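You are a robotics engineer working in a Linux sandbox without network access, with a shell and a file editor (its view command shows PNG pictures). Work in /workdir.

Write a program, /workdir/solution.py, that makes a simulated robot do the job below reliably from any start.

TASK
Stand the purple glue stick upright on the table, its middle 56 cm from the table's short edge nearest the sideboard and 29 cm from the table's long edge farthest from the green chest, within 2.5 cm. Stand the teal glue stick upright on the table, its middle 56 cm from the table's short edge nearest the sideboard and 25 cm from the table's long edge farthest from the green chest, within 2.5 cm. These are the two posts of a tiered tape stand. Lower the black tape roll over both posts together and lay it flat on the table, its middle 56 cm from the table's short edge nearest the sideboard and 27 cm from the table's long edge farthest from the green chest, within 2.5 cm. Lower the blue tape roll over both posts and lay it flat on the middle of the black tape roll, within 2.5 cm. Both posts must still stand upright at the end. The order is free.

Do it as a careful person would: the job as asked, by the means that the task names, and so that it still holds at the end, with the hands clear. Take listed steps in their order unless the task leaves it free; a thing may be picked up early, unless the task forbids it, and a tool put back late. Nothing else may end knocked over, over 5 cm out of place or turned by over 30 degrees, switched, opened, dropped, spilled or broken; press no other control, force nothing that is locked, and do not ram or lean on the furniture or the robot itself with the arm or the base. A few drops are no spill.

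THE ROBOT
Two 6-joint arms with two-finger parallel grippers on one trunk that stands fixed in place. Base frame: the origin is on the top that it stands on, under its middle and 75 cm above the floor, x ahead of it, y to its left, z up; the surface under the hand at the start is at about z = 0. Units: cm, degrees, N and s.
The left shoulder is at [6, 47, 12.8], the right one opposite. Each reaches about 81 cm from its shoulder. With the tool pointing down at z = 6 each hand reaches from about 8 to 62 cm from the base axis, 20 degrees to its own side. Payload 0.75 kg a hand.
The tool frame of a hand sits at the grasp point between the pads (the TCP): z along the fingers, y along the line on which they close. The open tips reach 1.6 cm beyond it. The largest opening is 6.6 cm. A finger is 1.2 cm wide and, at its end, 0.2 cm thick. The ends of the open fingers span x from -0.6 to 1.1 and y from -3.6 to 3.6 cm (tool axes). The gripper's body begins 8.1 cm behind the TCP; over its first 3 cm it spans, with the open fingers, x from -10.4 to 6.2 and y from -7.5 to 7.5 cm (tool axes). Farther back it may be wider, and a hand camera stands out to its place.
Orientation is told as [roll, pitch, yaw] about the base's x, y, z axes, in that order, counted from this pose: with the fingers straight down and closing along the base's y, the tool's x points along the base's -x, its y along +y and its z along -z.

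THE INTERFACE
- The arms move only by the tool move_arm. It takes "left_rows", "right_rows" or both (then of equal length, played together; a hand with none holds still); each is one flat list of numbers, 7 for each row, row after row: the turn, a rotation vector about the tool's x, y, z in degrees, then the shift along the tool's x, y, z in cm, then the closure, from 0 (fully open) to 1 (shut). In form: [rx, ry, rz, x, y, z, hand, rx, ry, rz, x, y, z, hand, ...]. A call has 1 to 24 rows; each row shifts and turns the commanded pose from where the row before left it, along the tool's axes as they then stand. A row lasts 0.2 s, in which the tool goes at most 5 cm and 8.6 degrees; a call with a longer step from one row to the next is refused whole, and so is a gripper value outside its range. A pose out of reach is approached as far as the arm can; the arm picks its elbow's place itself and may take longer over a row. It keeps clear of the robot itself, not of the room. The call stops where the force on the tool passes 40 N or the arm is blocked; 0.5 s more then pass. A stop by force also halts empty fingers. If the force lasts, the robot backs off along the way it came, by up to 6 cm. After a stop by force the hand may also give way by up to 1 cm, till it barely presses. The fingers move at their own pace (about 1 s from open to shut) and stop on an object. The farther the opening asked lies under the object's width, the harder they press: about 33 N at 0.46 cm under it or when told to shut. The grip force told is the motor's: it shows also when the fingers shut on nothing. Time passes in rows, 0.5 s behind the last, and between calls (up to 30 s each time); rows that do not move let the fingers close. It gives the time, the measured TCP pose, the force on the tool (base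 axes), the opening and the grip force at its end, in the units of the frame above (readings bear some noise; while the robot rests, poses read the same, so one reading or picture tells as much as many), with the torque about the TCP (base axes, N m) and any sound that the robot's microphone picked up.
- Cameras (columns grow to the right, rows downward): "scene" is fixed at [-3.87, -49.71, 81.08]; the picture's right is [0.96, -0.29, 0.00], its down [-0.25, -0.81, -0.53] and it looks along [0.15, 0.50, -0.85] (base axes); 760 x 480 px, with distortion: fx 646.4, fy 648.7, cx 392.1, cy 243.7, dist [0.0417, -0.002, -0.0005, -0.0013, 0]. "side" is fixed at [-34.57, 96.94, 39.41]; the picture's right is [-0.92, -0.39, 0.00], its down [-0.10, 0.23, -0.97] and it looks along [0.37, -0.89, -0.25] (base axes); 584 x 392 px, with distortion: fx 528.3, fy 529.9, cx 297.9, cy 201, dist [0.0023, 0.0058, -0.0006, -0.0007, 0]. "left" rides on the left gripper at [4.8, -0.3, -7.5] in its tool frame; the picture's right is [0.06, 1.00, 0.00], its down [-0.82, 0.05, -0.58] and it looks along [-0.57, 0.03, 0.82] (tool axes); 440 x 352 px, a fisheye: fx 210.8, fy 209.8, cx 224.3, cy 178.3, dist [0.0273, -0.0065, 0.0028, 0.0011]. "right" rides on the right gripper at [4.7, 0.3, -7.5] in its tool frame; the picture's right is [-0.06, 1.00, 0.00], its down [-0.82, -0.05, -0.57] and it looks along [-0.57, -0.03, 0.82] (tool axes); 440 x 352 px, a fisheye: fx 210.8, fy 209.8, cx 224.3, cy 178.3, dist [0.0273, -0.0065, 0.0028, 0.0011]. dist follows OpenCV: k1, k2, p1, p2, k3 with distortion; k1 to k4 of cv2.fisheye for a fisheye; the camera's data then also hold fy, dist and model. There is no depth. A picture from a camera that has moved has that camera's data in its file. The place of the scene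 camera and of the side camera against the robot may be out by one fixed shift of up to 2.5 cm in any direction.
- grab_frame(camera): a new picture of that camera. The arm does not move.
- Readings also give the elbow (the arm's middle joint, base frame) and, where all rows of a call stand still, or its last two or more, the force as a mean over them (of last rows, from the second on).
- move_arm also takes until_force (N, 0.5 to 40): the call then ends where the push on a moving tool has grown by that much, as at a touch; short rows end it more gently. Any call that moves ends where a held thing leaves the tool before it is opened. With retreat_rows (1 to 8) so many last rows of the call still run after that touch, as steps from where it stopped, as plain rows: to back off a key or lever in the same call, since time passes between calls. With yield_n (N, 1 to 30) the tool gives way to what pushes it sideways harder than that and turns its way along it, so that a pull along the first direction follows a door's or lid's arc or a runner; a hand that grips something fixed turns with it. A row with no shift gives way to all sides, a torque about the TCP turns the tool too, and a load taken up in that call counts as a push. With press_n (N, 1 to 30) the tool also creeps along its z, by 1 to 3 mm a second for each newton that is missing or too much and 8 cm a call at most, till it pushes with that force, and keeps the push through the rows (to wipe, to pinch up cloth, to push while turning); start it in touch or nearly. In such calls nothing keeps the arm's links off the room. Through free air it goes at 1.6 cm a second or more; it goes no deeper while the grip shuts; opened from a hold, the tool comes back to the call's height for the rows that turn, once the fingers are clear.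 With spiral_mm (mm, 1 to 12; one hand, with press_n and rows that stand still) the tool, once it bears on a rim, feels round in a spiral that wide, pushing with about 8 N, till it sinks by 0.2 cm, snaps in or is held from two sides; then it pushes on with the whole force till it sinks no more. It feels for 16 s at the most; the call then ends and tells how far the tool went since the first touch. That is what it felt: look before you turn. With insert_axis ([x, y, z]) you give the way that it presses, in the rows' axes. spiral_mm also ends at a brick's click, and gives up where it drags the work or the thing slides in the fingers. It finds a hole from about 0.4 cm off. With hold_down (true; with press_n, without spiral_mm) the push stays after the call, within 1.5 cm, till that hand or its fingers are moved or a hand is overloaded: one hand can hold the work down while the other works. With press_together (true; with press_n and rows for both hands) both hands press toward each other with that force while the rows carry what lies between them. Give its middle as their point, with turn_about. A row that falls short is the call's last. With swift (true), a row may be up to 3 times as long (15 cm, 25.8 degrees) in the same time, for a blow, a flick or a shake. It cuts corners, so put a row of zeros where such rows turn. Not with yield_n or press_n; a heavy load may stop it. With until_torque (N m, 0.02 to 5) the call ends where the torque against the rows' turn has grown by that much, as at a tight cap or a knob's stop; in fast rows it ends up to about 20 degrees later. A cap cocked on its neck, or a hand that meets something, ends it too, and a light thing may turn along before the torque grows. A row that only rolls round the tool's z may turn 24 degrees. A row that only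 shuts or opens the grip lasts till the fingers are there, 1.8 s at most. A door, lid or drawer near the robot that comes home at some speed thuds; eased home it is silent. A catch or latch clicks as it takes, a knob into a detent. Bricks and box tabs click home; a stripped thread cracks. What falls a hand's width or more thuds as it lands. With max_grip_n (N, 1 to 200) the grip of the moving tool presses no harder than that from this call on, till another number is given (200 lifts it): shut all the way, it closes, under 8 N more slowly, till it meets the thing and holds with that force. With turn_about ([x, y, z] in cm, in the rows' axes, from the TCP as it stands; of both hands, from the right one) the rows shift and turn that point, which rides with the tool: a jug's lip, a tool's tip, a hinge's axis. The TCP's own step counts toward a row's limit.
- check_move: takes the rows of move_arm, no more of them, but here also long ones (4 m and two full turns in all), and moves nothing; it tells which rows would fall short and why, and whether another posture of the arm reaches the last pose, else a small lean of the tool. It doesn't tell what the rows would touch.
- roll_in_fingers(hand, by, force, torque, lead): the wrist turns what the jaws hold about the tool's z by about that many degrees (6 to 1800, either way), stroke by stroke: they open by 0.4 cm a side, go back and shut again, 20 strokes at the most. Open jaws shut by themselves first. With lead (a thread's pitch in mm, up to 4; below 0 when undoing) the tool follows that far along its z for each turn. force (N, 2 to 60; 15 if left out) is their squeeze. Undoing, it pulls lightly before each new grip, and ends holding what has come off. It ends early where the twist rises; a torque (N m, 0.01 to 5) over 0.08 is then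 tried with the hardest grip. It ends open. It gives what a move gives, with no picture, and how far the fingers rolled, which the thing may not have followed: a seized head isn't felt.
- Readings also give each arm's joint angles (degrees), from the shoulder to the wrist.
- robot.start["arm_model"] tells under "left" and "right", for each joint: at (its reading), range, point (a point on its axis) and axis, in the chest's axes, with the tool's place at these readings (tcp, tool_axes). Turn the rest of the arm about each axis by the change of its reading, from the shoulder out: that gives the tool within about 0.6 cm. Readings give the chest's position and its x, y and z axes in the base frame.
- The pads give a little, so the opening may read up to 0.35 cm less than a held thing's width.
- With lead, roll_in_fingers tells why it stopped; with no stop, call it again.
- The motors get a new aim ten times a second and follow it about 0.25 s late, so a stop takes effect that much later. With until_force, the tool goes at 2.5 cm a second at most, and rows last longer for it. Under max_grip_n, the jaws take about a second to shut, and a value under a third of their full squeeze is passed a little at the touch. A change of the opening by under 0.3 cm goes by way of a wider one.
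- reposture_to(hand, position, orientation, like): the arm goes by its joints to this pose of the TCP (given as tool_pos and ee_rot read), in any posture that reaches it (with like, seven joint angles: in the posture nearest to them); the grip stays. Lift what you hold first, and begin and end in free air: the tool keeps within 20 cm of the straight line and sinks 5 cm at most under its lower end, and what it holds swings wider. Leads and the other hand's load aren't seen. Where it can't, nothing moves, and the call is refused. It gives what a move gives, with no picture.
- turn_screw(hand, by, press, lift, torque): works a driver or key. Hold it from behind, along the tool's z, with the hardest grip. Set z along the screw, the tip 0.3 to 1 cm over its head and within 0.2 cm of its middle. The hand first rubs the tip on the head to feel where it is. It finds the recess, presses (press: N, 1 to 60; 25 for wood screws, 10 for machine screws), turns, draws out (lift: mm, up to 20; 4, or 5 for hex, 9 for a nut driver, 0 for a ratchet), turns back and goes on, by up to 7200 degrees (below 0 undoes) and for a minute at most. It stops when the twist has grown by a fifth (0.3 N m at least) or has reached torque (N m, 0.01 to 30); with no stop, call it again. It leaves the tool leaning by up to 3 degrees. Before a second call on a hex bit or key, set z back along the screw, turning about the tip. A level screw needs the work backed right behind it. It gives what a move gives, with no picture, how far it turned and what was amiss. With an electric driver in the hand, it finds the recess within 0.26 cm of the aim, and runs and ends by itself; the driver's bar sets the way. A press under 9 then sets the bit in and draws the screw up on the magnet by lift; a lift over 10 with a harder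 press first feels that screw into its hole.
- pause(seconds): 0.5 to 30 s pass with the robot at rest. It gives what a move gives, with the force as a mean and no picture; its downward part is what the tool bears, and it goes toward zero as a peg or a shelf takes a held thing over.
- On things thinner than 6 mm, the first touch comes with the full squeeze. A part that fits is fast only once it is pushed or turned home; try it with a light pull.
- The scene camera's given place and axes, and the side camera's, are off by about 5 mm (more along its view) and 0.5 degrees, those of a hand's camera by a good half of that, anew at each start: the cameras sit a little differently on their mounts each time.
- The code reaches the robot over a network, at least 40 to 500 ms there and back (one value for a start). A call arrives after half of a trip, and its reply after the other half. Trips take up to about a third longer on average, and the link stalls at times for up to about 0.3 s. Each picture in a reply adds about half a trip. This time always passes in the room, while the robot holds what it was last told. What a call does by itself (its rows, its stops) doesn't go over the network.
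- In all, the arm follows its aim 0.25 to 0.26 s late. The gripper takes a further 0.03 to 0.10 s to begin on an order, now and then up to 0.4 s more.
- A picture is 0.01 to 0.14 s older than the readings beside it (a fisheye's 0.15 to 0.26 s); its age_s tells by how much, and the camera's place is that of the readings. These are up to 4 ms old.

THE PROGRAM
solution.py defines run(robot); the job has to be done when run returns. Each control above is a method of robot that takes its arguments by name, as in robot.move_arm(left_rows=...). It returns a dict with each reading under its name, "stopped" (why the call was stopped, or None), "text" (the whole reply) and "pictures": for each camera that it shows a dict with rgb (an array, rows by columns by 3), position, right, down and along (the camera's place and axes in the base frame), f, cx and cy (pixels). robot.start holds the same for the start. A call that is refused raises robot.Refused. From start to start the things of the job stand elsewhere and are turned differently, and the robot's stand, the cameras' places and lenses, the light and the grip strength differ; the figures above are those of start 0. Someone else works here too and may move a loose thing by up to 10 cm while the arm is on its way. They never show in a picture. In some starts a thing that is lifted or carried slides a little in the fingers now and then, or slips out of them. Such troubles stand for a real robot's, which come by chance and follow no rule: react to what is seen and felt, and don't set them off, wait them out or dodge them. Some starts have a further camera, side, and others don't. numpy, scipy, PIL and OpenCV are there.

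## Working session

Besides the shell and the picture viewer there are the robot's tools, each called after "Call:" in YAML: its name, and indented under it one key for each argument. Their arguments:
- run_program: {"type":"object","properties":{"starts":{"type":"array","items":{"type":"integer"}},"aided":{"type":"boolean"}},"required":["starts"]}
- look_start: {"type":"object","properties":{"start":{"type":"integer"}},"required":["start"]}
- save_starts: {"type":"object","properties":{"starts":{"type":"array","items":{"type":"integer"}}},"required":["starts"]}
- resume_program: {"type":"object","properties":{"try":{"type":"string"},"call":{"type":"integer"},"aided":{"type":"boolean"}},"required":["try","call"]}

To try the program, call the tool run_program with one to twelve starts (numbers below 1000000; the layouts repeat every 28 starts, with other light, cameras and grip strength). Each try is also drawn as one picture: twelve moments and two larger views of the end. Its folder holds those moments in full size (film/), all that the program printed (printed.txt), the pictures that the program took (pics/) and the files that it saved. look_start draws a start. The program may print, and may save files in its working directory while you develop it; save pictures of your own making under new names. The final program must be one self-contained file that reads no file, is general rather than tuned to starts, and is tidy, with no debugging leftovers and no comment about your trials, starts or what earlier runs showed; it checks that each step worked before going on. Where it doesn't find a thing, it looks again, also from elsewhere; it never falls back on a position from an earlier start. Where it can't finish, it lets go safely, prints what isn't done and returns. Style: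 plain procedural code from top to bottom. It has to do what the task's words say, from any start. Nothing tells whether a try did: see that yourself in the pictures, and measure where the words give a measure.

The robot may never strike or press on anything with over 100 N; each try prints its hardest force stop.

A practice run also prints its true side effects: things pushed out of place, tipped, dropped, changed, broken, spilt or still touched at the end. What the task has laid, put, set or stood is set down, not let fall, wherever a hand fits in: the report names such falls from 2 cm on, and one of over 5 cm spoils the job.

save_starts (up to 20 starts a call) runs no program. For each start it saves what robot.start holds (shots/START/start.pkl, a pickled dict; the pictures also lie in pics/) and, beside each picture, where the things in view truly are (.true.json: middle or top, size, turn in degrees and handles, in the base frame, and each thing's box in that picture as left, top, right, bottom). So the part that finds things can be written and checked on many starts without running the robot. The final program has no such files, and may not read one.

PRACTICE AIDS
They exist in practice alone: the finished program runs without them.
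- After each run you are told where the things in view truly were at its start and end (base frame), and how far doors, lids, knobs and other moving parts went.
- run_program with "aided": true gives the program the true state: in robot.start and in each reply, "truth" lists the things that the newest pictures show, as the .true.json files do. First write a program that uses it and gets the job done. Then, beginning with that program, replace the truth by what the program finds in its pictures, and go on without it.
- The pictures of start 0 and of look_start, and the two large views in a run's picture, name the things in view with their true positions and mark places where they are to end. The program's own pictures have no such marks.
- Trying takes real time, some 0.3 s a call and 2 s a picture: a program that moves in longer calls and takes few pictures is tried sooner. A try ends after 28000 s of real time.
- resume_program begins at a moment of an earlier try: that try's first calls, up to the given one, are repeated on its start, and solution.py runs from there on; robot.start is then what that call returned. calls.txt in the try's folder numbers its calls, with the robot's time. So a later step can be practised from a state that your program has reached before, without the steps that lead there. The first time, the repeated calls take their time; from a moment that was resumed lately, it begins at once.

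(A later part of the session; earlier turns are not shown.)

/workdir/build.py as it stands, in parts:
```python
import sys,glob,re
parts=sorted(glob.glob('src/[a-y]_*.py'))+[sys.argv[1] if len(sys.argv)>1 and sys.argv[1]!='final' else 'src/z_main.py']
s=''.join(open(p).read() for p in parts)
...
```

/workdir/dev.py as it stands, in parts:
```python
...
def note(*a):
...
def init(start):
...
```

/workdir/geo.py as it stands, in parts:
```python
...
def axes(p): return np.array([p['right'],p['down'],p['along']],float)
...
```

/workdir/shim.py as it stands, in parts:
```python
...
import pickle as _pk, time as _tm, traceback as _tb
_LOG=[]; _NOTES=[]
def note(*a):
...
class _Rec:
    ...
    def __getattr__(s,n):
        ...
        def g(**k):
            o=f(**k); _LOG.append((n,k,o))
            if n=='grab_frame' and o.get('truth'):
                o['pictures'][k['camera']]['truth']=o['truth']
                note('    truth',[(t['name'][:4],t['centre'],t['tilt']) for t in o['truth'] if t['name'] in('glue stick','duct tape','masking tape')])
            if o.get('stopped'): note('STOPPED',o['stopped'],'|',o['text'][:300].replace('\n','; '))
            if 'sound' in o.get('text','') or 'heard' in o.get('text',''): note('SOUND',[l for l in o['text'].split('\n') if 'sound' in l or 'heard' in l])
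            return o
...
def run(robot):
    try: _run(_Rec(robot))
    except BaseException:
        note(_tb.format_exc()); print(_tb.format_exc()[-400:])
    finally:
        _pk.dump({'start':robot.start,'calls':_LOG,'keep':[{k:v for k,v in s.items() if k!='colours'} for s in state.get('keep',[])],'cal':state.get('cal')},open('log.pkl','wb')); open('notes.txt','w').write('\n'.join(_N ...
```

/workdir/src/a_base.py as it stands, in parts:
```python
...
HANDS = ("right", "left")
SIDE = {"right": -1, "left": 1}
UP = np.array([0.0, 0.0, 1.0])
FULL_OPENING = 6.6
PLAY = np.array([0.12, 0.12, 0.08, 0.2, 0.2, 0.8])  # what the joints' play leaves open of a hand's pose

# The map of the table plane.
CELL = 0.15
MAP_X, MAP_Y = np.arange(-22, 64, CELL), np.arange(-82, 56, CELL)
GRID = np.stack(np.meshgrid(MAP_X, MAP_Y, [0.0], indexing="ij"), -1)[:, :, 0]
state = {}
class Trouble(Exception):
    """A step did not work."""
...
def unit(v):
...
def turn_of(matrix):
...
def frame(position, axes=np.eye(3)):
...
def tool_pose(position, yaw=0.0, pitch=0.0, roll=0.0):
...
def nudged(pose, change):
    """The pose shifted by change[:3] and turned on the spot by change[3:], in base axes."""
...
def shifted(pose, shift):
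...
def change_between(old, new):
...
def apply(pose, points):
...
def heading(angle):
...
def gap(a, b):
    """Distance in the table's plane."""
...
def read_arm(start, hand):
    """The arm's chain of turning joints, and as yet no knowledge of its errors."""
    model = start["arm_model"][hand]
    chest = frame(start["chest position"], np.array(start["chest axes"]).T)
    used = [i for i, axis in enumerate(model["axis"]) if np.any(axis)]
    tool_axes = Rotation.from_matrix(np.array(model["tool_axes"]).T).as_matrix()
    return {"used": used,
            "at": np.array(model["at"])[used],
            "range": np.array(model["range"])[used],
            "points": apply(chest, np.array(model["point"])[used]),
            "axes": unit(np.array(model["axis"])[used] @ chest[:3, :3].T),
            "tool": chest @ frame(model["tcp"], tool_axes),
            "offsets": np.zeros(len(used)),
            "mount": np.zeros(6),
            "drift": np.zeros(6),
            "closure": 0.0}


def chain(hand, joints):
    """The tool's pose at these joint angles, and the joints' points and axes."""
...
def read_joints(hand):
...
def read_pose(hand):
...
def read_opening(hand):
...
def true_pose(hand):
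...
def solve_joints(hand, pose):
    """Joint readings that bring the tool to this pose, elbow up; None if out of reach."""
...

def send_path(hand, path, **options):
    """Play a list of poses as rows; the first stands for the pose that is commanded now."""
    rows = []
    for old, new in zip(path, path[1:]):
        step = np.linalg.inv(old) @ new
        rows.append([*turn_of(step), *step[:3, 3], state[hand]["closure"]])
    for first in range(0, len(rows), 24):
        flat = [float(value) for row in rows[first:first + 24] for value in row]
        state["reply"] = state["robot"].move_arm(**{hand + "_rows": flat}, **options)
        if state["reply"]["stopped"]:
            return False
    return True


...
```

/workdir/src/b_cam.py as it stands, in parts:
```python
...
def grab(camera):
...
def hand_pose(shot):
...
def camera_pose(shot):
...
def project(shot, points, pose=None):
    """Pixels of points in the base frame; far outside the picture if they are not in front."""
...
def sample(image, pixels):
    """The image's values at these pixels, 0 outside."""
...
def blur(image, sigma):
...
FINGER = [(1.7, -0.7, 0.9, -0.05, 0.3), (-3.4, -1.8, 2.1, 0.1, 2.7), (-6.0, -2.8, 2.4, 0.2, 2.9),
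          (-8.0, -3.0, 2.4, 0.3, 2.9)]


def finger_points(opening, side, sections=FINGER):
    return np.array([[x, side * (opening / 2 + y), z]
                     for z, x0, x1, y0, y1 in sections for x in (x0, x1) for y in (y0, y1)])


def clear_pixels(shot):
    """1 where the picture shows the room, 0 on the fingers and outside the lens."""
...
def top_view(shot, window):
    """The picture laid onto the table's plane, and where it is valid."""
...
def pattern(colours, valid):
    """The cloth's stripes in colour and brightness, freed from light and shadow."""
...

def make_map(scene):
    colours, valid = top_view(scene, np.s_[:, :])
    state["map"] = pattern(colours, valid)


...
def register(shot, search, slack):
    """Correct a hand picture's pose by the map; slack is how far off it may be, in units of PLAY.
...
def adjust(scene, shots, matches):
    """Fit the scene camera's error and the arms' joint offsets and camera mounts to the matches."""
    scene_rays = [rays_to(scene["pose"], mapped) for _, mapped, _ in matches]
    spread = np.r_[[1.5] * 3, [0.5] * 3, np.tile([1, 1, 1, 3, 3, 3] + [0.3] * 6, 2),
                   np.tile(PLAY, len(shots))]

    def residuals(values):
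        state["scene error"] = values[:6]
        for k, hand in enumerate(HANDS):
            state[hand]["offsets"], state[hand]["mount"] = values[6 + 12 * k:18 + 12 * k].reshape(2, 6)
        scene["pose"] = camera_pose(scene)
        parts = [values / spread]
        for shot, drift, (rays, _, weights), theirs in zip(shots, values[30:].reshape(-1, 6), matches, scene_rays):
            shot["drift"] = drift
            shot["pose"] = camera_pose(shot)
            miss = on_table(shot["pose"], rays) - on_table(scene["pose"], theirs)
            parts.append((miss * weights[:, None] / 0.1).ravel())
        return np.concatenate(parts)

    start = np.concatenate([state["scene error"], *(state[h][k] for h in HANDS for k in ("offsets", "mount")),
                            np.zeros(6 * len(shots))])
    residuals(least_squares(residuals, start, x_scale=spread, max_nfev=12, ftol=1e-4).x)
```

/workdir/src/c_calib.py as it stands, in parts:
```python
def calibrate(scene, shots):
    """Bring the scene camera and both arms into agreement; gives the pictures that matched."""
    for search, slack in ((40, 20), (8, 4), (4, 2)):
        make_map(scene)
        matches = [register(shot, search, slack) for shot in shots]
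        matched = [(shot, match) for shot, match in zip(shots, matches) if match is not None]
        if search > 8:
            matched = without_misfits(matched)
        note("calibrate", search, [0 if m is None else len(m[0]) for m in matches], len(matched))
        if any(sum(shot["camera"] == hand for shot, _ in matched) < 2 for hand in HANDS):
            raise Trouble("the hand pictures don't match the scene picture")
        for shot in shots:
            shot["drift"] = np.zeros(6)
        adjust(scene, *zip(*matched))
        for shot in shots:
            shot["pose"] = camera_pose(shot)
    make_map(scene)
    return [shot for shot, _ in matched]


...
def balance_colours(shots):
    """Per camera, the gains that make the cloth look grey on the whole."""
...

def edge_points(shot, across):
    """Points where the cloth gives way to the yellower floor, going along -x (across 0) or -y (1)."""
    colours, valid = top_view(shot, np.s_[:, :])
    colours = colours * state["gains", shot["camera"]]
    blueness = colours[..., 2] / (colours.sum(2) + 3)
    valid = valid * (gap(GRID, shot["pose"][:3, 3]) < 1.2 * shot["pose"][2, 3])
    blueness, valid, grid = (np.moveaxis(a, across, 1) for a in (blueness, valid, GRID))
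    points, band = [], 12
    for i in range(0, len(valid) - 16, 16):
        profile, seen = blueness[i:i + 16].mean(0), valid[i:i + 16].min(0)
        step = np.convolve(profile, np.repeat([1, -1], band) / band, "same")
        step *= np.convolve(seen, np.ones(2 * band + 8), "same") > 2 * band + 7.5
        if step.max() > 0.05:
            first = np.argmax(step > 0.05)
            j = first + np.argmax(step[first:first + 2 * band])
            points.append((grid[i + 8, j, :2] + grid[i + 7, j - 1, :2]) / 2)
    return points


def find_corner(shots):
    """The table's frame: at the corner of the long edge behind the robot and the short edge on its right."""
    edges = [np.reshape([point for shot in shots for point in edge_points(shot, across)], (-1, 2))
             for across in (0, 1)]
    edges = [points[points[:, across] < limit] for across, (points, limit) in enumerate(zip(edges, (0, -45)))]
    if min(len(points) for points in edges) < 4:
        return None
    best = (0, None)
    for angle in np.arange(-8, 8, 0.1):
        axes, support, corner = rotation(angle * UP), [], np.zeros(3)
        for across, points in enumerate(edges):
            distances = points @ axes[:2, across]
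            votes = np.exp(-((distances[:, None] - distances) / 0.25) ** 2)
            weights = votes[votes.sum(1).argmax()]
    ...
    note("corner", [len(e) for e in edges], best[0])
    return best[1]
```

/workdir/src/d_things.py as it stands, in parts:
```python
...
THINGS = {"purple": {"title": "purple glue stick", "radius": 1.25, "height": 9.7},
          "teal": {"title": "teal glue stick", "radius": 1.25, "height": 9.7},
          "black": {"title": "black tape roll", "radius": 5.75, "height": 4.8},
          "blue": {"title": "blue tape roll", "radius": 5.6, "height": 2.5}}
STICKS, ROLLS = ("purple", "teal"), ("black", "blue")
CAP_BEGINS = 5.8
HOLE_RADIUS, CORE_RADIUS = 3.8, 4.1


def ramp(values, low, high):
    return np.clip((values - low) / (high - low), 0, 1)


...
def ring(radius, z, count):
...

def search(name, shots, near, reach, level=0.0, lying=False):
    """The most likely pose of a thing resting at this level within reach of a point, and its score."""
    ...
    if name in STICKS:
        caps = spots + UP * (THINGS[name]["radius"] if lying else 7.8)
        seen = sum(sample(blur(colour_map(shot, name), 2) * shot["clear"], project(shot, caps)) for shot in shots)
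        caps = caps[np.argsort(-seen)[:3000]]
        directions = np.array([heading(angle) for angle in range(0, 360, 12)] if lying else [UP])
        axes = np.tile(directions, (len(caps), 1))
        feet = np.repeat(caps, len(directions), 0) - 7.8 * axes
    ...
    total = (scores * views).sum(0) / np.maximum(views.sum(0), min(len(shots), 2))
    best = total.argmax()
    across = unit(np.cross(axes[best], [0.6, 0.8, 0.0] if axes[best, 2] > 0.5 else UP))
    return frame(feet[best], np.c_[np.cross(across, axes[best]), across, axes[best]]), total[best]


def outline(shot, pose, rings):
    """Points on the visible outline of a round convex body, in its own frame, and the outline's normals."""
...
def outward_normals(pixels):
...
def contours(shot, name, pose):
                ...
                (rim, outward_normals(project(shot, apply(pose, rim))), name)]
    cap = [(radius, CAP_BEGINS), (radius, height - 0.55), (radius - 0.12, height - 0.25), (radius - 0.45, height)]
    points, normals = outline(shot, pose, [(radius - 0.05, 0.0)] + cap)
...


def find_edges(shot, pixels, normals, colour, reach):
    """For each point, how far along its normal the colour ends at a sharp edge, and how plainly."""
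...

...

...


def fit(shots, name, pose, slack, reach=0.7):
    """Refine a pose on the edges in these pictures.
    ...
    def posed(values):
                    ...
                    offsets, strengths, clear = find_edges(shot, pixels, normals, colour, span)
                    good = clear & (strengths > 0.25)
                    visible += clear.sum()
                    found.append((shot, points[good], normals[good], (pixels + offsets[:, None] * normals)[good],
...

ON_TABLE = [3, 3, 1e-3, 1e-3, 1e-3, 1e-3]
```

View /workdir/tmp/b.png

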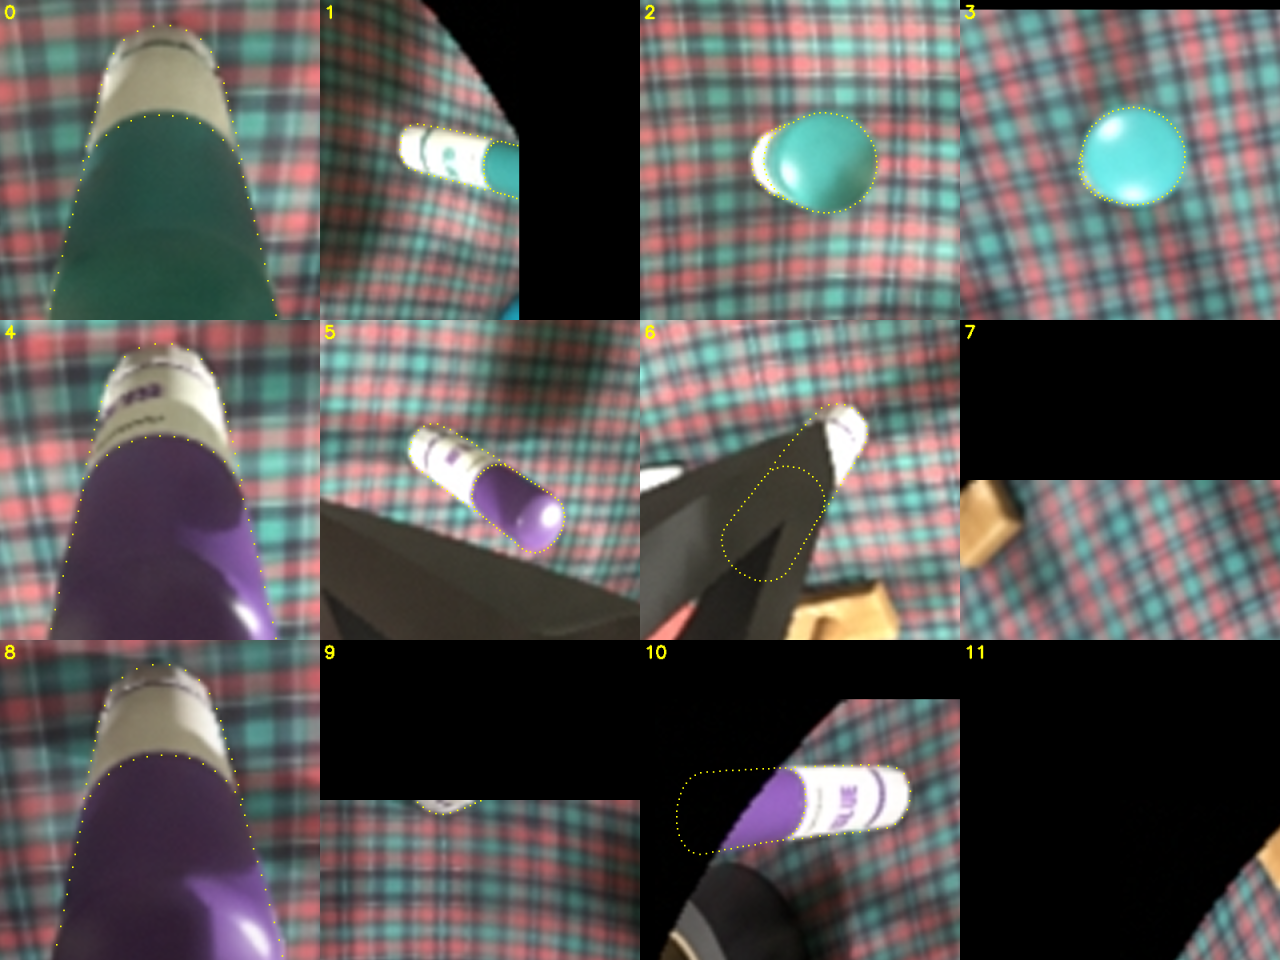

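```bash
cd /workdir && cp -r src tmp/src_v1 && python3 - <<'E'
import re
def sub(path,old,new):
    s=open(path).read(); assert s.count(old)==1,(path,old,s.count(old)); open(path,'w').write(s.replace(old,new))
A,B,C,D='src/a_base.py','src/b_cam.py','src/c_calib.py','src/d_things.py'
sub(A,'''of a hand's pose
''','''of a hand's pose
STICTION = np.array([0.2, 0.9, 0.35, 0.15, 0.2, 0.2])  # how far a joint's aim must lead before it moves
''')
sub(A,'''            "mount": np.zeros(6),
''','''            "mount": np.zeros(6),
            "mount by fingers": np.zeros(6),
            "lead": np.zeros(len(used)),
''')
s=open(A).read()
s=s[:s.index('def send_path')]+'''def send_path(hand, path):
    """Play a list of poses as rows; the first stands for the pose that is commanded now."""
    rows = []
    for old, new in zip(path, path[1:]):
        step = np.linalg.inv(old) @ new
        rows.append([*turn_of(step), *step[:3, 3], state[hand]["closure"]])
    for first in range(0, len(rows), 24):
        flat = [float(value) for row in rows[first:first + 24] for value in row]
        state["reply"] = state["robot"].move_arm(**{hand + "_rows": flat})
        if state["reply"]["stopped"]:
            raise Trouble(state["reply"]["stopped"].split(";")[0])


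def move(hand, pose, pace=3.0):
    """One straight move toward a true pose, pace cm a row; gives the error that remains."""
    arm = state[hand]
    aim = solve_joints(hand, nudged(pose, -arm["drift"]))
    if aim is None:
        raise Trouble(f"the {hand} hand can't reach {np.round(pose[:3, 3], 1)}")
    joints, now = read_joints(hand), read_pose(hand)
    start = chain(hand, joints)[0]

    def change_by(turns):
        return change_between(start, chain(hand, joints + turns)[0])

    lead = (np.sign(aim - joints) * STICTION - arm["lead"]) * (np.abs(aim - joints) > 0.3)
    shift = change_by(aim - joints)[:3]
    count = int(max(1, np.ceil(np.linalg.norm(shift) / pace), np.ceil(np.abs(aim - joints).max() / (2 * pace + 1))))
    path = [now]
    for share in np.arange(1, count + 1) / count:
        change = np.r_[share * shift + change_by(lead)[:3], change_by(share * (aim - joints) + lead)[3:]]
        last = path[-1]
        step = change_between(last, nudged(now, change))
        parts = int(max(np.linalg.norm(step[:3]) // 4.8, np.linalg.norm(step[3:]) // 8.2)) + 1
        path += [nudged(last, step * k / parts) for k in range(1, parts + 1)]
    send_path(hand, path)
    arm["lead"] = np.clip(arm["lead"] + lead + aim - read_joints(hand), -STICTION, STICTION)
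    return change_between(pose, true_pose(hand))


def settle(hand, pose, within):
    """Move there and correct until the tool is that near."""
    for _ in range(4):
        error = move(hand, pose)
        note("  settle", error)
        if np.linalg.norm(error[:3]) < within and np.linalg.norm(error[3:]) < 1.2:
            return
    if np.linalg.norm(error[:3]) > 1.0 or np.linalg.norm(error[3:]) > 4:
        raise Trouble(f"the {hand} hand stays short of {np.round(pose[:3, 3], 1)}")


def creep(hand, pose, step):
    """Go there in short steps, each correcting the one before. False if something holds the hand back."""
    way = pose[:3, 3] - true_pose(hand)[:3, 3]
    for rest in np.linspace(1, 0, int(np.linalg.norm(way) // step) + 2)[1:]:
        for allowed in (0.7, 0.6):
            error = move(hand, shifted(pose, -rest * way), 1.0)
            note("  creep", round(pose[2, 3] - rest * way[2], 2), error, state["reply"][hand + "_force"])
            if -error[:3] @ unit(way) < allowed:
                break
        else:
            return False
    return True


def set_opening(hand, width):
    state[hand]["closure"] = float(np.clip(1 - width / FULL_OPENING, 0, 1))
    send_path(hand, [np.eye(4)] * 2)
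'''
open(A,'w').write(s)

sub(B,'''    spread = np.r_[[1.5] * 3, [0.5] * 3, np.tile([1, 1, 1, 3, 3, 3] + [0.3] * 6, 2),
                   np.tile(PLAY, len(shots))]
''','''    spread = np.r_[[1.5] * 3, [0.5] * 3, np.tile([1, 1, 1, 3, 3, 3] + [0.07] * 3 + [0.3] * 3, 2),
                   np.tile(PLAY, len(shots))]
    expected = np.concatenate([np.zeros(6), *(np.r_[np.zeros(6), state[h]["mount by fingers"]] for h in HANDS),
                               np.zeros(6 * len(shots))])
''')
sub(B,"parts = [values / spread]","parts = [(values - expected) / spread]")
sub(B,'''def finger_points(''','''# A finger's outline as its camera sees it: x, y from the plane of its tip, z.
FINGER_OUTLINE = np.concatenate([np.linspace((1.3, 1.88, -1.5), (0.85, -0.11, 1.6), 16)[1:-1],
                                 np.linspace((0.85, 0, 1.6), (-0.17, 0, 1.6), 6)[1:-1],
                                 np.linspace((-0.17, 0, 1.6), (-1.5, 0.29, -3), 16)[1:-1]])


def finger_points(''')
sub(B,'''(-8.0, -3.0, 2.4, 0.3, 2.9)]


''','''(-8.0, -3.0, 2.4, 0.3, 2.9)]
''')
sub(C,'''def calibrate(scene, shots):
    """Bring the scene camera and both arms into agreement; gives the pictures that matched."""
''','''

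def find_mount(hand, shots):
    """How far the hand's camera sits from its told place, by the dark outline of the open fingers."""
    light = np.log(blur(np.mean([shot["rgb"] for shot in shots], 0), 0.8).mean(2) + 8)
    on_tool = np.mean([np.linalg.inv(shot["reading"]) @ shot["told"] for shot in shots], 0)
    lattice, best = np.stack(np.meshgrid(*[np.arange(-11, 12)] * 3), -1).reshape(-1, 3), np.zeros(3)
    for shifts in (0.1 * lattice, 0.015 * lattice):
        contrast = 0
        for side in (-1, 1):
            points = (FINGER_OUTLINE + [0, FULL_OPENING / 2, 0]) * [1, side, 1] - best
            normals = outward_normals(project(shots[0], points, on_tool))[1:-1]
            pixels = project(shots[0], points[1:-1] - shifts[:, None], on_tool)
            contrast += np.tanh(sample(light, pixels + 1.5 * normals) - sample(light, pixels - 1.5 * normals)).sum(1)
        best = best + shifts[contrast.argmax()]
    state[hand]["mount"] = state[hand]["mount by fingers"] = np.r_[best, 0, 0, 0]
    note("mount", hand, best, contrast.max() / 60)
    for shot in shots:
        shot["pose"] = camera_pose(shot)
        shot["clear"] = clear_pixels(shot)


def calibrate(scene, shots):
    """Bring the scene camera and both arms into agreement."""
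    for hand in HANDS:
        find_mount(hand, [shot for shot in shots if shot["camera"] == hand])
''')
sub(C,'''    make_map(scene)
    return [shot for shot, _ in matched]
''','''    make_map(scene)
''')
sub(C,'''    if min(len(points) for points in edges) < 4:
        return None
    best = (0, None)
    for angle in np.arange(-8, 8, 0.1):
''','''    best = (0, None)
    for angle in np.arange(-8, 8, 0.1) if min(len(points) for points in edges) > 3 else []:
''')
sub(C,'''    return best[1]
''','''    if best[1] is None:
        raise Trouble("the table's edges aren't in view")
    return shifted(best[1], [-EDGE_ROUNDING, -EDGE_ROUNDING, 0])


def find_clutter(shots):
    """Points of the table, 1.8 cm apart, where the pictures don't agree on bare cloth."""
    total, squares, views = 0, 0, 0
    for shot in shots:
        colours, valid = top_view(shot, np.s_[:, :])
        valid = valid * (gap(GRID, shot["pose"][:3, 3]) < 1.1 * shot["pose"][2, 3])
        stripes = pattern(colours, valid)
        total, squares, views = total + stripes, squares + stripes ** 2, views + valid
    agreement = blur((total ** 2 - squares).mean(2), 7) / (blur(views * (views - 1), 7) + 0.5)
    state["agreement"] = agreement
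    return GRID[::12, ::12][agreement[::12, ::12] < 0.25]
''')
sub(C,'''def edge_points(''','''EDGE_ROUNDING = 0.4  # the cloth seems to end this much before it hangs down


def edge_points(''')

sub(D,'''CAP_BEGINS = 5.8
''','''CAP, FOOT = [(1.21, 6.1), (1.21, 9.6)], (1.27, 0.15)  # rings of a stick's outline: radius, height
''')
sub(D,'''CORE_RADIUS = 3.8, 4.1''','''CORE_RADIUS = 3.8, 4.12''')
sub(D,'''level=0.0, lying=False):''','''level=0.0, tilt=0):''')
sub(D,'''        caps = spots + UP * (THINGS[name]["radius"] if lying else 7.8)
''','''        along, up = np.sin(np.radians(tilt)), np.cos(np.radians(tilt))
        caps = spots + UP * (7.8 * up + THINGS[name]["radius"] * along)
''')
sub(D,'''        caps = caps[np.argsort(-seen)[:3000]]
        directions = np.array([heading(angle) for angle in range(0, 360, 12)] if lying else [UP])
''','''        caps = caps[np.argsort(-seen)[:1000 if tilt else 3000]]
        directions = np.array([along * heading(angle) + up * UP for angle in range(0, 360, 10 if tilt else 360)])
''')
sub(D,'''    best = total.argmax()
    across = unit(np.cross(axes[best], [0.6, 0.8, 0.0] if axes[best, 2] > 0.5 else UP))
    return frame(feet[best], np.c_[np.cross(across, axes[best]), across, axes[best]]), total[best]
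''','''    return posed_along(feet[total.argmax()], axes[total.argmax()]), total.max()
''')
sub(D,'''def ramp(''','''def posed_along(foot, axis):
    """A thing's pose with its y level."""
    across = unit(np.cross(UP, axis)) if axis[2] < 0.9999 else heading(90)
    return frame(foot, np.c_[np.cross(across, axis), across, axis])


def tilt_of(pose):
    return np.degrees(np.arccos(np.clip(pose[2, 2], -1, 1)))


def ramp(''')
s=open(D).read()
a=s.index('    cap = [(radius, CAP_BEGINS)');b=s.index('def find_edges')
s=s[:a]+'''    points, normals = outline(shot, pose, [FOOT] + CAP)
    body = points[:, 2] < CAP[0][1] - 0.3
    return [(*outline(shot, pose, CAP), name), (points[body], normals[body], "white")]


def hidden(shot, points, but):
    """Which points lie behind one of the other things."""
    camera = shot["pose"][:3, 3]
    rays = points[:, None] + unit(camera - points)[:, None] * np.arange(0.4, 24, 0.4)[:, None]
    behind = np.zeros(len(points), bool)
    for name, pose in state["poses"].items():
        if name != but:
            x, y, z = np.moveaxis(apply(np.linalg.inv(pose), rays), -1, 0)
            radius = np.hypot(x, y)
            solid = (radius < THINGS[name]["radius"] + 0.2) & (radius > (HOLE_RADIUS - 0.2) * (name in ROLLS))
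            behind |= (solid & (z > 0) & (z < THINGS[name]["height"])).any(1)
    return behind


'''+s[b:]
s=s.replace('''                    good = clear & (strengths > 0.25)
''','''                    clear &= ~hidden(shot, apply(posed(change), points), name)
                    good = clear & (strengths > 0.25)
''')
s=s[:s.index('ON_TABLE = ')]+'''def resting_slack(pose):
    """How a thing can move on the table: it slides, and a lying one also swings round."""
    return [1e-3, 2, 2, 10, 1e-3, 1e-3] if tilt_of(pose) > 75 else [2, 2, 1e-3, 1e-3, 1e-3, 1e-3]


def refine(shots, name, pose):
    """Fit a thing freely, then set it square on what it rests on if it is nearly so."""
    pose, quality = fit(shots, name, pose, [2, 2, 2, 15, 15, 1e-3])
    foot, axis = pose[:3, 3], pose[:3, 2]
    levels = [0.0] + [THINGS[roll]["height"] for roll in ROLLS if roll != name]
    level = min(levels, key=lambda z: abs(z - foot[2]))
    if tilt_of(pose) < 4.5 and abs(foot[2] - level) < 0.7:
        pose = frame([*foot[:2], level])
    elif name in STICKS and abs(tilt_of(pose) - 90) < 5 and foot[2] < 2:
        pose = posed_along([*foot[:2], THINGS[name]["radius"]], unit(axis * [1, 1, 0]))
    else:
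        return posed_along(foot, axis), quality
    return fit(shots, name, pose, resting_slack(pose), 0.4)


def guesses(name, shots):
    """Poses to try for a thing: where it was last, then the best matches near there and on the whole table."""
    areas = [([15, -3], 48)]
    if name in state["poses"]:
        areas.insert(0, (state["poses"][name][:3, 3], 12))
        yield state["poses"][name]
    for near, reach in areas:
        for option in [{"tilt": t} for t in (0, 90, 30, 60)] if name in STICKS else [{"level": z} for z in (0, 4.8, 2.5)]:
            pose, score = search(name, shots, near, reach, **option)
            note("  guess", name, reach, option, pose[:3, 3], score)
            if score > 0.08:
                yield pose


def find(name, shots):
    """A thing's pose in these pictures, or None."""
    best = (0.45, None)
    for guess in guesses(name, shots):
        pose, quality = refine([shot for shot in shots if shot["camera"] in HANDS], name, guess)
        note("  refined", name, pose[:3, 3], pose[:3, 2], quality)
        if quality > best[0]:
            best = (quality, pose)
        if quality > 0.62:
            break
    return best[1]
'''
open(D,'w').write(s)
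E
cat > src/e_plan.py <<'E'


# ---------------------------------------------------------------- where the hand fits

# The robot's pole and arm bases as upright cylinders: x, y, radius, height.
ROBOT_PARTS = np.array([(0, 0, 5, 11), (0, 0, 2, 100), (6, 47, 11, 3), (6, -47, 11, 3), (6, 47, 7, 20), (6, -47, 7, 20)])
CLUTTER_HEIGHT = 8.5
SAFE_HEIGHT = 11.3  # what is carried this high clears everything on the table
BODY = np.array([[x, y, z] for x in np.linspace(-10.4, 6.2, 7) for y in np.linspace(-7.5, 7.5, 7) for z in (-8.1, -11.1)]
                + [[x, y, z] for x in (-4, 0, 4) for y in (-4, 0, 4) for z in (-15, -19, -23)])


def approach_opening(name):
    return 4.5 if name in STICKS else 3.4


def hand_points(opening):
    sections = [[np.interp(-z, [-row[0] for row in FINGER], column) for column in zip(*FINGER)]
                for z in np.linspace(1.6, -8, 9)]
    return np.concatenate([BODY, finger_points(opening, -1, sections), finger_points(opening, 1, sections)])


def thing_points(name):
    return np.concatenate([ring(THINGS[name]["radius"], z, 16) for z in np.linspace(0, THINGS[name]["height"], 4)])


def cylinders_of(name):
    pose, radius = state["poses"][name], THINGS[name]["radius"]
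    axis = apply(pose, np.outer(np.linspace(0, THINGS[name]["height"], 6), UP))
    return np.c_[axis[:, :2], np.full(6, radius), axis[:, 2] + radius * np.sin(np.radians(tilt_of(pose)))]


def clearance(points, cylinders):
    distances = np.maximum(gap(points[:, None], cylinders) - cylinders[:, 2], points[:, 2:] - cylinders[:, 3])
    return distances.min(initial=99.0)


def crowding(points, name):
    """A cost for these points coming near anything but the thing itself; 0 with room to spare."""
    clutter = state["clutter"][gap(state["clutter"], points.mean(0)) < 22]
    clutter = np.c_[clutter[:, :2], np.tile([0.5, CLUTTER_HEIGHT], (len(clutter), 1))]
    others = np.concatenate([cylinders_of(other) for other in THINGS if other != name])
    return (3 * max(0, 3.5 - clearance(points, ROBOT_PARTS)) ** 2
            + 2 * max(0, 2 - clearance(points, others)) ** 2
            + 1 * max(0, 1.5 - clearance(points, clutter)) ** 2)


def stretch(hand, pose):
    """A cost that is 0 well within the arm's reach and about 4 at its limit."""
    distance = np.linalg.norm(pose[:3, 3] - 20 * pose[:3, 2] - state[hand]["points"][1])
    return (max(0.0, distance - 50) / 5) ** 2


def aligned(pose, own_axis, direction):
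    """The pose after the least turn that brings an axis, given in its own frame, to this direction."""
    axis = pose[:3, :3] @ own_axis
    angle = np.degrees(np.arccos(np.clip(axis @ direction, -1, 1)))
    return nudged(pose, np.r_[0, 0, 0, angle * unit(np.cross(axis, direction))])


def raised(pose, points):
    """The pose lifted until these points of the tool's frame are at the safe height."""
    return shifted(pose, max(0, SAFE_HEIGHT - apply(pose, points)[:, 2].min()) * UP)


def grips(name):
    """Tool poses that hold the thing: a roll by its wall on the tool's +y side, a stick by its cap."""
    pose = state["poses"][name]
    if name in STICKS and tilt_of(pose) > 45:
        for lean, side in ((35, 1), (45, 1), (30, -1)):
            fingers = -np.cos(np.radians(lean)) * UP - np.sin(np.radians(lean)) * unit(pose[:3, 2] * [1, 1, 0])
            closing = side * unit(np.cross(UP, pose[:3, 2]))
            tool = frame(apply(pose, 7 * UP), np.c_[np.cross(closing, fingers), closing, fingers])
            yield tool @ frame([-0.2, 0, -1.0])
        return
    wall = (THINGS[name]["radius"] + HOLE_RADIUS) / 2
    for yaw in range(-180, 180, 15):
        tool = aligned(tool_pose(apply(pose, THINGS[name]["height"] * UP), yaw), -UP, pose[:3, 2])
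        yield tool @ frame([-0.2, 0, 1.8] if name in STICKS else [-0.2, wall, 0.4])


def placing_pose(held, spot, like):
    """The tool's pose, turned about as like is, that sets the held thing level on this spot."""
    tool = aligned(like, held[:3, 2], UP)
    return shifted(tool, spot - (tool @ held)[:3, 3])


def plan(name, spot, turns=None):
    """The hand, the thing's pose in it and its pose at the end for taking a thing to a spot, or None.

    turns are those of the hand about the vertical that may be used; None sets it down closing along y.
    """
    points, options = hand_points(approach_opening(name)), []
    for grip in grips(name):
        held = np.linalg.inv(grip) @ state["poses"][name]
        grip_cost = crowding(apply(grip, points), name) + np.linalg.norm(change_between(tool_pose(UP), grip)[3:]) / 90
        for turn in [0] if turns is None else turns:
            end = placing_pose(held, spot, tool_pose(UP) if turns is None else nudged(grip, np.r_[np.zeros(5), turn]))
            cost = grip_cost + (0 if turns is None else crowding(apply(end, points), name) + abs(turn) / 90)
            options += [(cost + stretch(hand, grip) + stretch(hand, end), hand, grip, held, end) for hand in HANDS]
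    for cost, hand, grip, held, end in sorted(options, key=lambda option: option[0]):
        load = np.concatenate([points, apply(held, thing_points(name))])
        poses = (grip, grip @ frame(-8 * UP), raised(grip, load), end, raised(end, load))
        if (all(stretch(hand, pose) < 4 and clearance(apply(pose, points), ROBOT_PARTS) > 1 for pose in poses)
                and all(solve_joints(hand, pose) is not None for pose in poses)):
            note("plan", name, hand, "cost", cost, "grip", grip[:3, 3], change_between(tool_pose(UP), grip)[3:], "end", end[:3, 3], change_between(tool_pose(UP), end)[3:])
            return hand, held, end
    return None


def plan_aside(name):
    """A plan that sets the thing down on bare cloth, off the stand's place but within easy reach of it."""
    goal, radius = state["goals"]["black"], THINGS[name]["radius"]
    others = np.concatenate([ROBOT_PARTS, *(cylinders_of(other) for other in THINGS if other != name)])
    spots = []
    for spot in GRID[::14, ::14].reshape(-1, 3):
        if 6 < spot[0] < 40 and 10 + radius < gap(spot, goal) < 36:
            room = min(gap(spot, state["clutter"]).min(), clearance(spot[None], others)) - radius
            reach = min(stretch(hand, tool_pose(spot + 13 * UP)) + stretch(hand, tool_pose(goal + 13 * UP)) for hand in HANDS)
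            if room > 1:
                spots.append((max(0, 6 - room) + reach + gap(spot, state["poses"][name][:3, 3]) / 10, *spot))
    turns = range(-180, 180, 30) if tilt_of(state["poses"][name]) > 45 else (0, -45, 45)
    for _, *spot in sorted(spots)[:40:3]:
        found = plan(name, np.array(spot), turns)
        if found:
            return found
    raise Trouble(f"no hand can move the {THINGS[name]['title']}")
E
cat > src/f_moves.py <<'E'


# ---------------------------------------------------------------- handling

def look(hand):
    """A hand picture; its place on the map also corrects what is known of the hand's pose."""
    shot = grab(hand)
    match = "table" in state and (register(shot, 6, 2) or register(shot, 14, 5))
    if match:
        state[hand]["drift"] = shot["drift"]
    note("look", len(state["keep"]), hand, len(match[0]) if match else 0, "drift", shot["drift"], "at", true_pose(hand)[:3, 3]); state["keep"].append(shot)
    return shot


def travel(hand, pose, load=np.zeros((0, 3))):
    """Up to the safe height and across to above the pose, round the robot's pole if it is in the way."""
    points = np.concatenate([hand_points(read_opening(hand)), load])
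    now = true_pose(hand)
    start, end = raised(now, points), raised(pose, points)
    if start[2, 3] > now[2, 3] + 0.7:
        move(hand, start, 1.5)
    way = change_between(start, end)
    room = [clearance(apply(nudged(start, share * way), points), ROBOT_PARTS) for share in np.linspace(0, 1, 12)]
    if min(room) < min(3.5, room[0] - 0.3, room[-1] - 0.3):
        angles = [np.degrees(np.arctan2(p[1, 3], p[0, 3])) for p in (start, end)]
        note("detour", room)
        for share, like in ((0, start), (0.5, start), (1, end)):
            place = max(20 if share == 0.5 else 18, gap(like[:3, 3], UP)) * heading(np.interp(share, [0, 1], angles))
            move(hand, frame(place + like[2, 3] * UP, like[:3, :3]))
    move(hand, end)


def park(hand):
    pose = tool_pose([33, 47 * SIDE[hand], 28])
    if gap(true_pose(hand)[:3, 3], pose[:3, 3]) > 4:
        travel(hand, pose)


def confirm(name, shot):
    """Measure a thing again where it is thought to rest."""
    old = state["poses"][name]
    pose, quality = fit([shot], name, old, resting_slack(old))
    note("confirm", name, pose[:3, 3], "moved", gap(pose[:3, 3], old[:3, 3]), "q", quality); shot.setdefault("fits", []).append((name, pose))
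    if quality < 0.45 or gap(pose[:3, 3], old[:3, 3]) > 1.0:
        raise Trouble(f"the {THINGS[name]['title']} isn't where it was")
    state["poses"][name] = pose


def holds(hand):
    return state[hand]["closure"] == 1 and 1.1 < read_opening(hand) < 3.0


def measure_held(hand, name, held):
    """The thing's pose in the fingers as the camera sees it now, for it may have slid."""
    if not holds(hand):
        raise Trouble(f"the {THINGS[name]['title']} isn't in the fingers")
    shot = look(hand)
    expected = hand_pose(shot) @ held
    pose, quality = fit([shot], name, expected, [0.3, 0.3, 0.2, 1, 1, 1e-3], 0.3)
    for slide in (0, 0.8) if quality < 0.7 else ():
        other, better = fit([shot], name, shifted(expected, -slide * UP), [0.7, 0.7, 0.7, 8, 8, 1e-3])
        if better > quality + 0.05:
            pose, quality = other, better
    note("held", name, (np.linalg.inv(hand_pose(shot)) @ pose)[:3, 3], (np.linalg.inv(hand_pose(shot)) @ pose)[:3, 2], "world", pose[:3, 3], pose[:3, 2], "q", quality, "opening", read_opening(hand)); shot.setdefault("fits", []).append((name, pose))
    if quality < 0.35:
        raise Trouble(f"the {THINGS[name]['title']} doesn't sit in the fingers as it should")
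    state["poses"][name] = pose
    return np.linalg.inv(hand_pose(shot)) @ pose, shot


def pick(hand, name, held):
    """Close the fingers on a thing, watching it all the way; gives its pose in them."""
    def grip(back):
        return state["poses"][name] @ np.linalg.inv(held) @ frame(-back * UP)

    set_opening(hand, approach_opening(name))
    travel(hand, grip(8))
    move(hand, grip(8))
    for back in (3.5, 0):
        confirm(name, look(hand))
        if not creep(hand, grip(back), 1.5):
            raise Trouble(f"the fingers met something on the way to the {THINGS[name]['title']}")
    confirm(name, look(hand))
    if np.linalg.norm(change_between(true_pose(hand), grip(0))[:3]) > 0.35:
        settle(hand, grip(0), 0.3)
    taken = np.linalg.inv(true_pose(hand)) @ state["poses"][name]
    set_opening(hand, 0)
    return measure_held(hand, name, taken)[0]


def withdraw(hand, load=np.zeros((0, 3))):
    """Straight up to the safe height."""
    creep(hand, raised(true_pose(hand), np.concatenate([hand_points(FULL_OPENING), load])), 2.5)


def release(hand, name):
    """A roll leaves the inner finger little room beside the posts."""
    set_opening(hand, approach_opening(name) if name in STICKS else read_opening(hand) + 0.9)


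def lay(hand, name, held, end, spot, over_posts):
    """Carry the held thing to its spot and set it down."""
    def above(height):
        return shifted(placing_pose(held, spot, end), height * UP)

    withdraw(hand, apply(held, thing_points(name)))
    held, _ = measure_held(hand, name, held)
    view = np.array([-1.0, 1.5, 0.3]) * over_posts  # from here the posts show through the hole
    travel(hand, shifted(above(SAFE_HEIGHT - spot[2]), view), apply(held, thing_points(name)))
    held, shot = measure_held(hand, name, held)
    if over_posts:
        for post in STICKS:
            confirm(post, shot)
        spot = np.r_[roll_place()[0][:2], spot[2]]
    settle(hand, above(SAFE_HEIGHT - 0.5 - spot[2]), 0.35)
    for height, step in [(8.5 - spot[2], 0.8)] * over_posts + [(1.2, 1.5)]:
        if not creep(hand, above(height), step):
            raise Trouble(f"the {THINGS[name]['title']} met something on the way down")
        held, _ = measure_held(hand, name, held)
    creep(hand, above(-0.35), 0.8)
    state["poses"][name] = frame([*(true_pose(hand) @ held)[:2, 3], spot[2]])


def transfer(name, hand, held, end, over_posts=False):
    """Take a thing to where the plan has it. If that fails while it is held, it is put back."""
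    spot, origin = (end @ held)[:3, 3], state["poses"][name]
    for other in HANDS:
        if other != hand:
            park(other)
    try:
        held = pick(hand, name, held)
        lay(hand, name, held, end, spot, over_posts)
    except Trouble:
        if holds(hand):
            load, back = apply(held, thing_points(name)), origin @ np.linalg.inv(held)
            if gap(true_pose(hand)[:3, 3], back[:3, 3]) > 1.5:
                withdraw(hand, load)
                travel(hand, back, load)
            creep(hand, back, 1.0)
            state["poses"][name] = origin
        raise
    finally:
        if holds(hand):
            release(hand, name)
        withdraw(hand)
    confirm(name, look(hand))
E
cat > src/z_main.py <<'E'


# ---------------------------------------------------------------- the job

# Goals from the table's long edge and from its short edge.
GOALS = {"purple": (29, 56, 0), "teal": (25, 56, 0), "black": (27, 56, 0)}
POST_SPACING = np.array([3.0, 0, 0])  # a little closer than the goals, so that the rolls pass with room
POST_OFFSET = np.array([0, -0.5, 0])  # leaves room for a finger between the posts and the roll's wall
# Hand poses for a survey: x, y, z, yaw.
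VIEWS = {"right": [(22, -28, 22, 0), (22, -10, 22, 0), (21, 0, 18, 0), (20, -14, 19, -70), (10, -20, 20, 90), (42, -50, 22, 0)],
         "left": [(20, 26, 22, 0), (10, 22, 20, -90), (20, 8, 20, 0), (20, 8, 18, 70)]}
ROUNDS = 12


def survey(variant):
    """Picture the table from above and from both hands, and find everything on it."""
    for hand in HANDS:
        park(hand)
        set_opening(hand, FULL_OPENING)
    shots = [grab("scene")]
    note("survey", variant); state["keep"].append(shots[0])
    for hand in HANDS:
        for x, y, z, yaw in VIEWS[hand]:
            travel(hand, tool_pose([x + 3 * (variant % 3), y + 2 * (variant % 3) * SIDE[hand], z], yaw - 12 * (variant % 2)))
            shots.append(look(hand))
        park(hand)
    if "table" not in state:
        calibrate(shots[0], shots[1:])
        balance_colours(shots)
        state["table"] = find_corner(shots[1:])
        state["goals"] = {name: apply(state["table"], goal) for name, goal in GOALS.items()}
        note("goal", state["goals"]["black"], turn_of(state["table"]))
    missing = []
    for name in ("blue", "black", *STICKS):
        if name == "black" and rests_at("blue", THINGS["black"]["height"]):
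            if gap(place_of("blue"), state["poses"].get(name, frame(UP))[:3, 3]) > 2.5:
                state["poses"][name] = frame(place_of("blue") * [1, 1, 0])
            continue
        pose = find(name, shots)
        if pose is None:
            missing.append(THINGS[name]["title"])
            state["poses"].pop(name, None)
        else:
            state["poses"][name] = pose
    if missing:
        raise Trouble("not found: " + ", ".join(missing))
    clutter = find_clutter(shots)
    for name in THINGS:
        clutter = clutter[gap(clutter[:, None], cylinders_of(name)).min(1) > THINGS[name]["radius"] + 3]
    state["clutter"] = clutter


def place_of(name):
    return state["poses"][name][:3, 3]


def rests_at(name, level):
    return name in state["poses"] and tilt_of(state["poses"][name]) < 1 and abs(place_of(name)[2] - level) < 0.3


def roll_place():
    """The middle for a roll that leaves the posts most room, from its wall and the finger in it; and that room."""
    posts = np.array([place_of(name) for name in STICKS])
    steps = np.arange(-2, 2, 0.05)
    middles = posts.mean(0) + np.stack(np.meshgrid(steps, steps, [0]), -1).reshape(-1, 1, 3)
    to_wall = HOLE_RADIUS - THINGS["teal"]["radius"] - gap(middles, posts)
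    to_finger = (middles - posts)[..., 1] - 0.5
    room = np.minimum(to_wall, to_finger).min(1)
    return middles[room.argmax(), 0], room.max()


def is_done(name):
    if name in STICKS:
        return rests_at(name, 0) and gap(place_of(name), state["goals"][name]) < 1.9
    below = STICKS if name == "black" else ["black"]
    return (all(is_done(other) for other in below) and rests_at(name, THINGS["black"]["height"] * (name == "blue"))
            and all(gap(place_of(name), place_of(post)) < HOLE_RADIUS - 0.8 for post in STICKS)
            and gap(place_of(name), state["goals"][name] if name == "black" else place_of("black")) < 2.0)


def next_step():
    """The thing to place next and its spot."""
    if all(is_done(name) for name in STICKS) and roll_place()[1] > 0.3:
        if is_done("black"):
            return "blue", roll_place()[0] + THINGS["black"]["height"] * UP
        return "black", roll_place()[0]
    spot = state["goals"]["black"] + POST_OFFSET + POST_SPACING / 2
    if rests_at("purple", 0) and gap(place_of("purple"), spot) < 0.7:
        return "teal", place_of("purple") - POST_SPACING
    return "purple", spot


def uncovered(name):
    """The thing itself, or the roll that has to go before it can be taken."""
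    points = apply(state["poses"][name], thing_points(name))
    for roll in ROLLS:
        near = roll != name and clearance(points, cylinders_of(roll)) < (1.5 if name in STICKS else -0.5)
        if near and (not rests_at(name, 0) if name in STICKS else place_of(roll)[2] > place_of(name)[2] + 0.5):
            return uncovered(roll)
    return name


def take_step():
    """Place the next thing, or first clear away what is in its way."""
    name, spot = next_step()
    note("==== step", name, spot)
    needed = thing_points(name) + spot
    if name in ROLLS:
        needed = np.concatenate([needed, needed + [0, 2.5, 0]])
    later = list(THINGS)[list(THINGS).index(name) + 1:]
    in_the_way = [other for other in later if clearance(needed, cylinders_of(other)) < 1.5]
    first = uncovered(in_the_way[-1] if in_the_way else name)
    found = first == name and tilt_of(state["poses"][name]) <= 45 and plan(name, spot)
    if found:
        transfer(name, *found, over_posts=name in ROLLS)
    else:
        transfer(first, *plan_aside(first))


def run(robot):
    state.clear()
    state.update({"robot": robot, "reply": robot.start, "poses": {}, "scene error": np.zeros(6)})
    note("start"); state["keep"] = []
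    for hand in HANDS:
        state[hand] = read_arm(robot.start, hand)
    for attempt in range(ROUNDS):
        try:
            survey(attempt)
            if is_done("blue"):
                print("The tape stand is built.")
                return
            for _ in range(10 if attempt < ROUNDS - 1 else 0):
                if not is_done("blue"):
                    take_step()
        except (Trouble, robot.Refused) as trouble:
            note("TROUBLE", trouble)
            print(f"Looking again: {trouble}")
    for hand in HANDS:
        park(hand)
    print("Not done:", ", ".join(THINGS[name]["title"] for name in THINGS if "goals" not in state or not is_done(name)))
E
python3 - <<'E'
s=open('/workdir/shim.py').read()
s=s.replace("'cal':state.get('cal')}","'cal':{k:v for k,v in state.items() if k not in('robot','keep')}}")
s=s.replace("""note('    truth',[(t['name'][:4],t['centre'],t['tilt']) for t in o['truth'] if t['name'] in('glue stick','duct tape','masking tape')])""",
"""T=[(t['name'][0],*t['centre'],t['tilt']) for t in o['truth'] if t['name'] in('glue stick','duct tape','masking tape')]
                T=[t for t in T if t not in _SEEN]; _SEEN.update(T)
                if T: note('    truth',*T)""")
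s=s.replace("_LOG=[];","_SEEN=set(); _LOG=[];")
open('/workdir/shim.py','w').write(s)
E
python3 build.py && cat > t9.py <<'E'
from dev import *
import sys
exec(open('src/z_main.py').read())
L=pickle.load(open('runs/006_start%s/log.pkl'%sys.argv[1],'rb'));K=L['keep'];init(L['start']);state['poses']={}
S=[K[0]]+K[2:];t0=time.time()
calibrate(S[0],S[1:]);balance_colours(S);state['table']=find_corner(S[1:]);state["goals"] = {name: apply(state["table"], goal) for name, goal in GOALS.items()};print(state['goals'],time.time()-t0)
for n in THINGS: state['poses'][n]=find(n,S);print(time.time()-t0)
cl=find_clutter(S)
for name in THINGS: cl = cl[gap(cl[:, None], cylinders_of(name)).min(1) > THINGS[name]["radius"] + 3]
state['clutter']=cl;print(time.time()-t0)
im=top_view(S[0],np.s_[:,:])[0][...,::-1].astype(np.uint8).copy()
for p in cl: cv2.circle(im,(int((p[1]-MAP_Y[0])/CELL),int((p[0]-MAP_X[0])/CELL)),2,(0,255,255),-1)
cv2.imwrite('tmp/b.png',np.hstack([im,np.repeat(np.clip(state['agreement']*300,0,255).astype(np.uint8)[...,None],3,2)])[::-1])
for n in THINGS:
    t0=time.time();plan(n,state['goals']['black']);t1=time.time();plan_aside(n);print(t1-t0,time.time()-t1)
for a in range(0,360,60):
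    state['poses']['teal']=posed_along([20,-3,1.25],heading(a));t0=time.time();plan_aside('teal');print(time.time()-t0)
E
python3 t9.py 1
```

```text
mount right [ 0.22  0.23 -0.18] 0.47996956
mount left [ 0.01 -0.12  0.17] 0.5682613
calibrate 40 [133, 115, 112, 119, 113, 36, 67, 64, 88, 95] 9
calibrate 8 [157, 166, 166, 163, 152, 0, 119, 114, 146, 143] 9
calibrate 4 [157, 173, 169, 161, 153, 0, 120, 114, 151, 144] 9
corner [16, 11] 18.439842946165477
{'purple': array([18.82, -6.73,  0.  ]), 'teal': array([14.82, -6.73,  0.  ]), 'black': array([16.82, -6.73,  0.  ])} 20.696245670318604
  guess purple 48 {'tilt': 0} [ 29.65 -13.55   0.  ] 0.8868945
  refined purple [ 29.62 -13.93  -0.  ] [-0.  0.  1.] 0.7506234413965087
22.51401138305664
  guess teal 48 {'tilt': 0} [20.9   3.95  0.  ] 0.7585845
  refined teal [20.69  3.75 -0.  ] [-0.  0.  1.] 0.7736131934032984
24.51321005821228
  guess black 48 {'level': 0} [ 12.85 -17.4    0.  ] 0.6880321
  refined black [ 12.72 -17.23   0.  ] [-0.  0.  1.] 0.937984496124031
29.36574363708496
  guess blue 48 {'level': 0} [10.75 10.25  0.  ] 0.80517125
  refined blue [11.12 10.58  0.  ] [-0.  0.  1.] 0.8101430429128739
35.097705364227295
36.8745276927948
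plan purple right cost 0.12654608511590484 grip [ 29.82 -13.93   7.9 ] [-0. -0.  0.] end [17.02 -6.73  7.9 ] [0. 0. 0.]
plan purple right cost 0.12654608511590484 grip [ 29.82 -13.93   7.9 ] [-0. -0.  0.] end [ 28.6 -10.6   7.9] [0. 0. 0.]
0.06740331649780273 0.3215198516845703
plan teal right cost 0.9951587420036426 grip [20.89  3.75  7.9 ] [-0. -0.  0.] end [17.02 -6.73  7.9 ] [-0. -0.  0.]
plan teal right cost 1.0097459967860023 grip [20.89  3.75  7.9 ] [-0. -0.  0.] end [28.6 -4.3  7.9] [0. 0. 0.]
0.05329728126525879 0.2998027801513672
plan black right cost 0.06980275660160572 grip [ 12.92 -12.46   4.4 ] [-0. -0.  0.] end [17.02 -1.96  4.4 ] [0. 0. 0.]
plan black right cost 0.06980275660160572 grip [ 12.92 -12.46   4.4 ] [-0. -0.  0.] end [  9.7  -16.33   4.4 ] [0. 0. 0.]
0.07233023643493652 0.34594011306762695
plan blue left cost 0.05062799047409586 grip [11.32 15.28  2.1 ] [-0. -0.  0.] end [17.02 -2.03  2.1 ] [0. 0. 0.]
plan blue left cost 2.9998548093132395e-08 grip [11.32 15.28  2.1 ] [-0. -0.  0.] end [11.8 19.3  2.1] [0. 0. 0.]
0.061913251876831055 0.29737067222595215
plan teal right cost 1.6368182647315548 grip [27.74 -3.    1.95] [ 0. 35.  0.] end [27.7  -4.3   7.74] [  0. -55.   0.]
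0.24506783485412598
plan teal left cost 3.5825234975737352 grip [23.66  3.35  2.22] [ -31.29  -18.07 -116.78] end [27.56 -3.82  7.33] [-76.37  20.46 132.27]
0.25293946266174316
plan teal left cost 5.718152410155856 grip [16.34  3.35  2.22] [-15.69 -27.18 -58.57] end [27.56 -3.82  7.33] [-76.37  20.46 132.27]
0.2162637710571289Traceback (most recent call last):
  File "/workdir/t9.py", line 17, in <module>
    state['poses']['teal']=posed_along([20,-3,1.25],heading(a));t0=time.time();plan_aside('teal');print(time.time()-t0)
                                                                               ~~~~~~~~~~^^^^^^^^
  File "<string>", line 950, in plan_aside
dev.Trouble: no hand can move the teal glue stick
```

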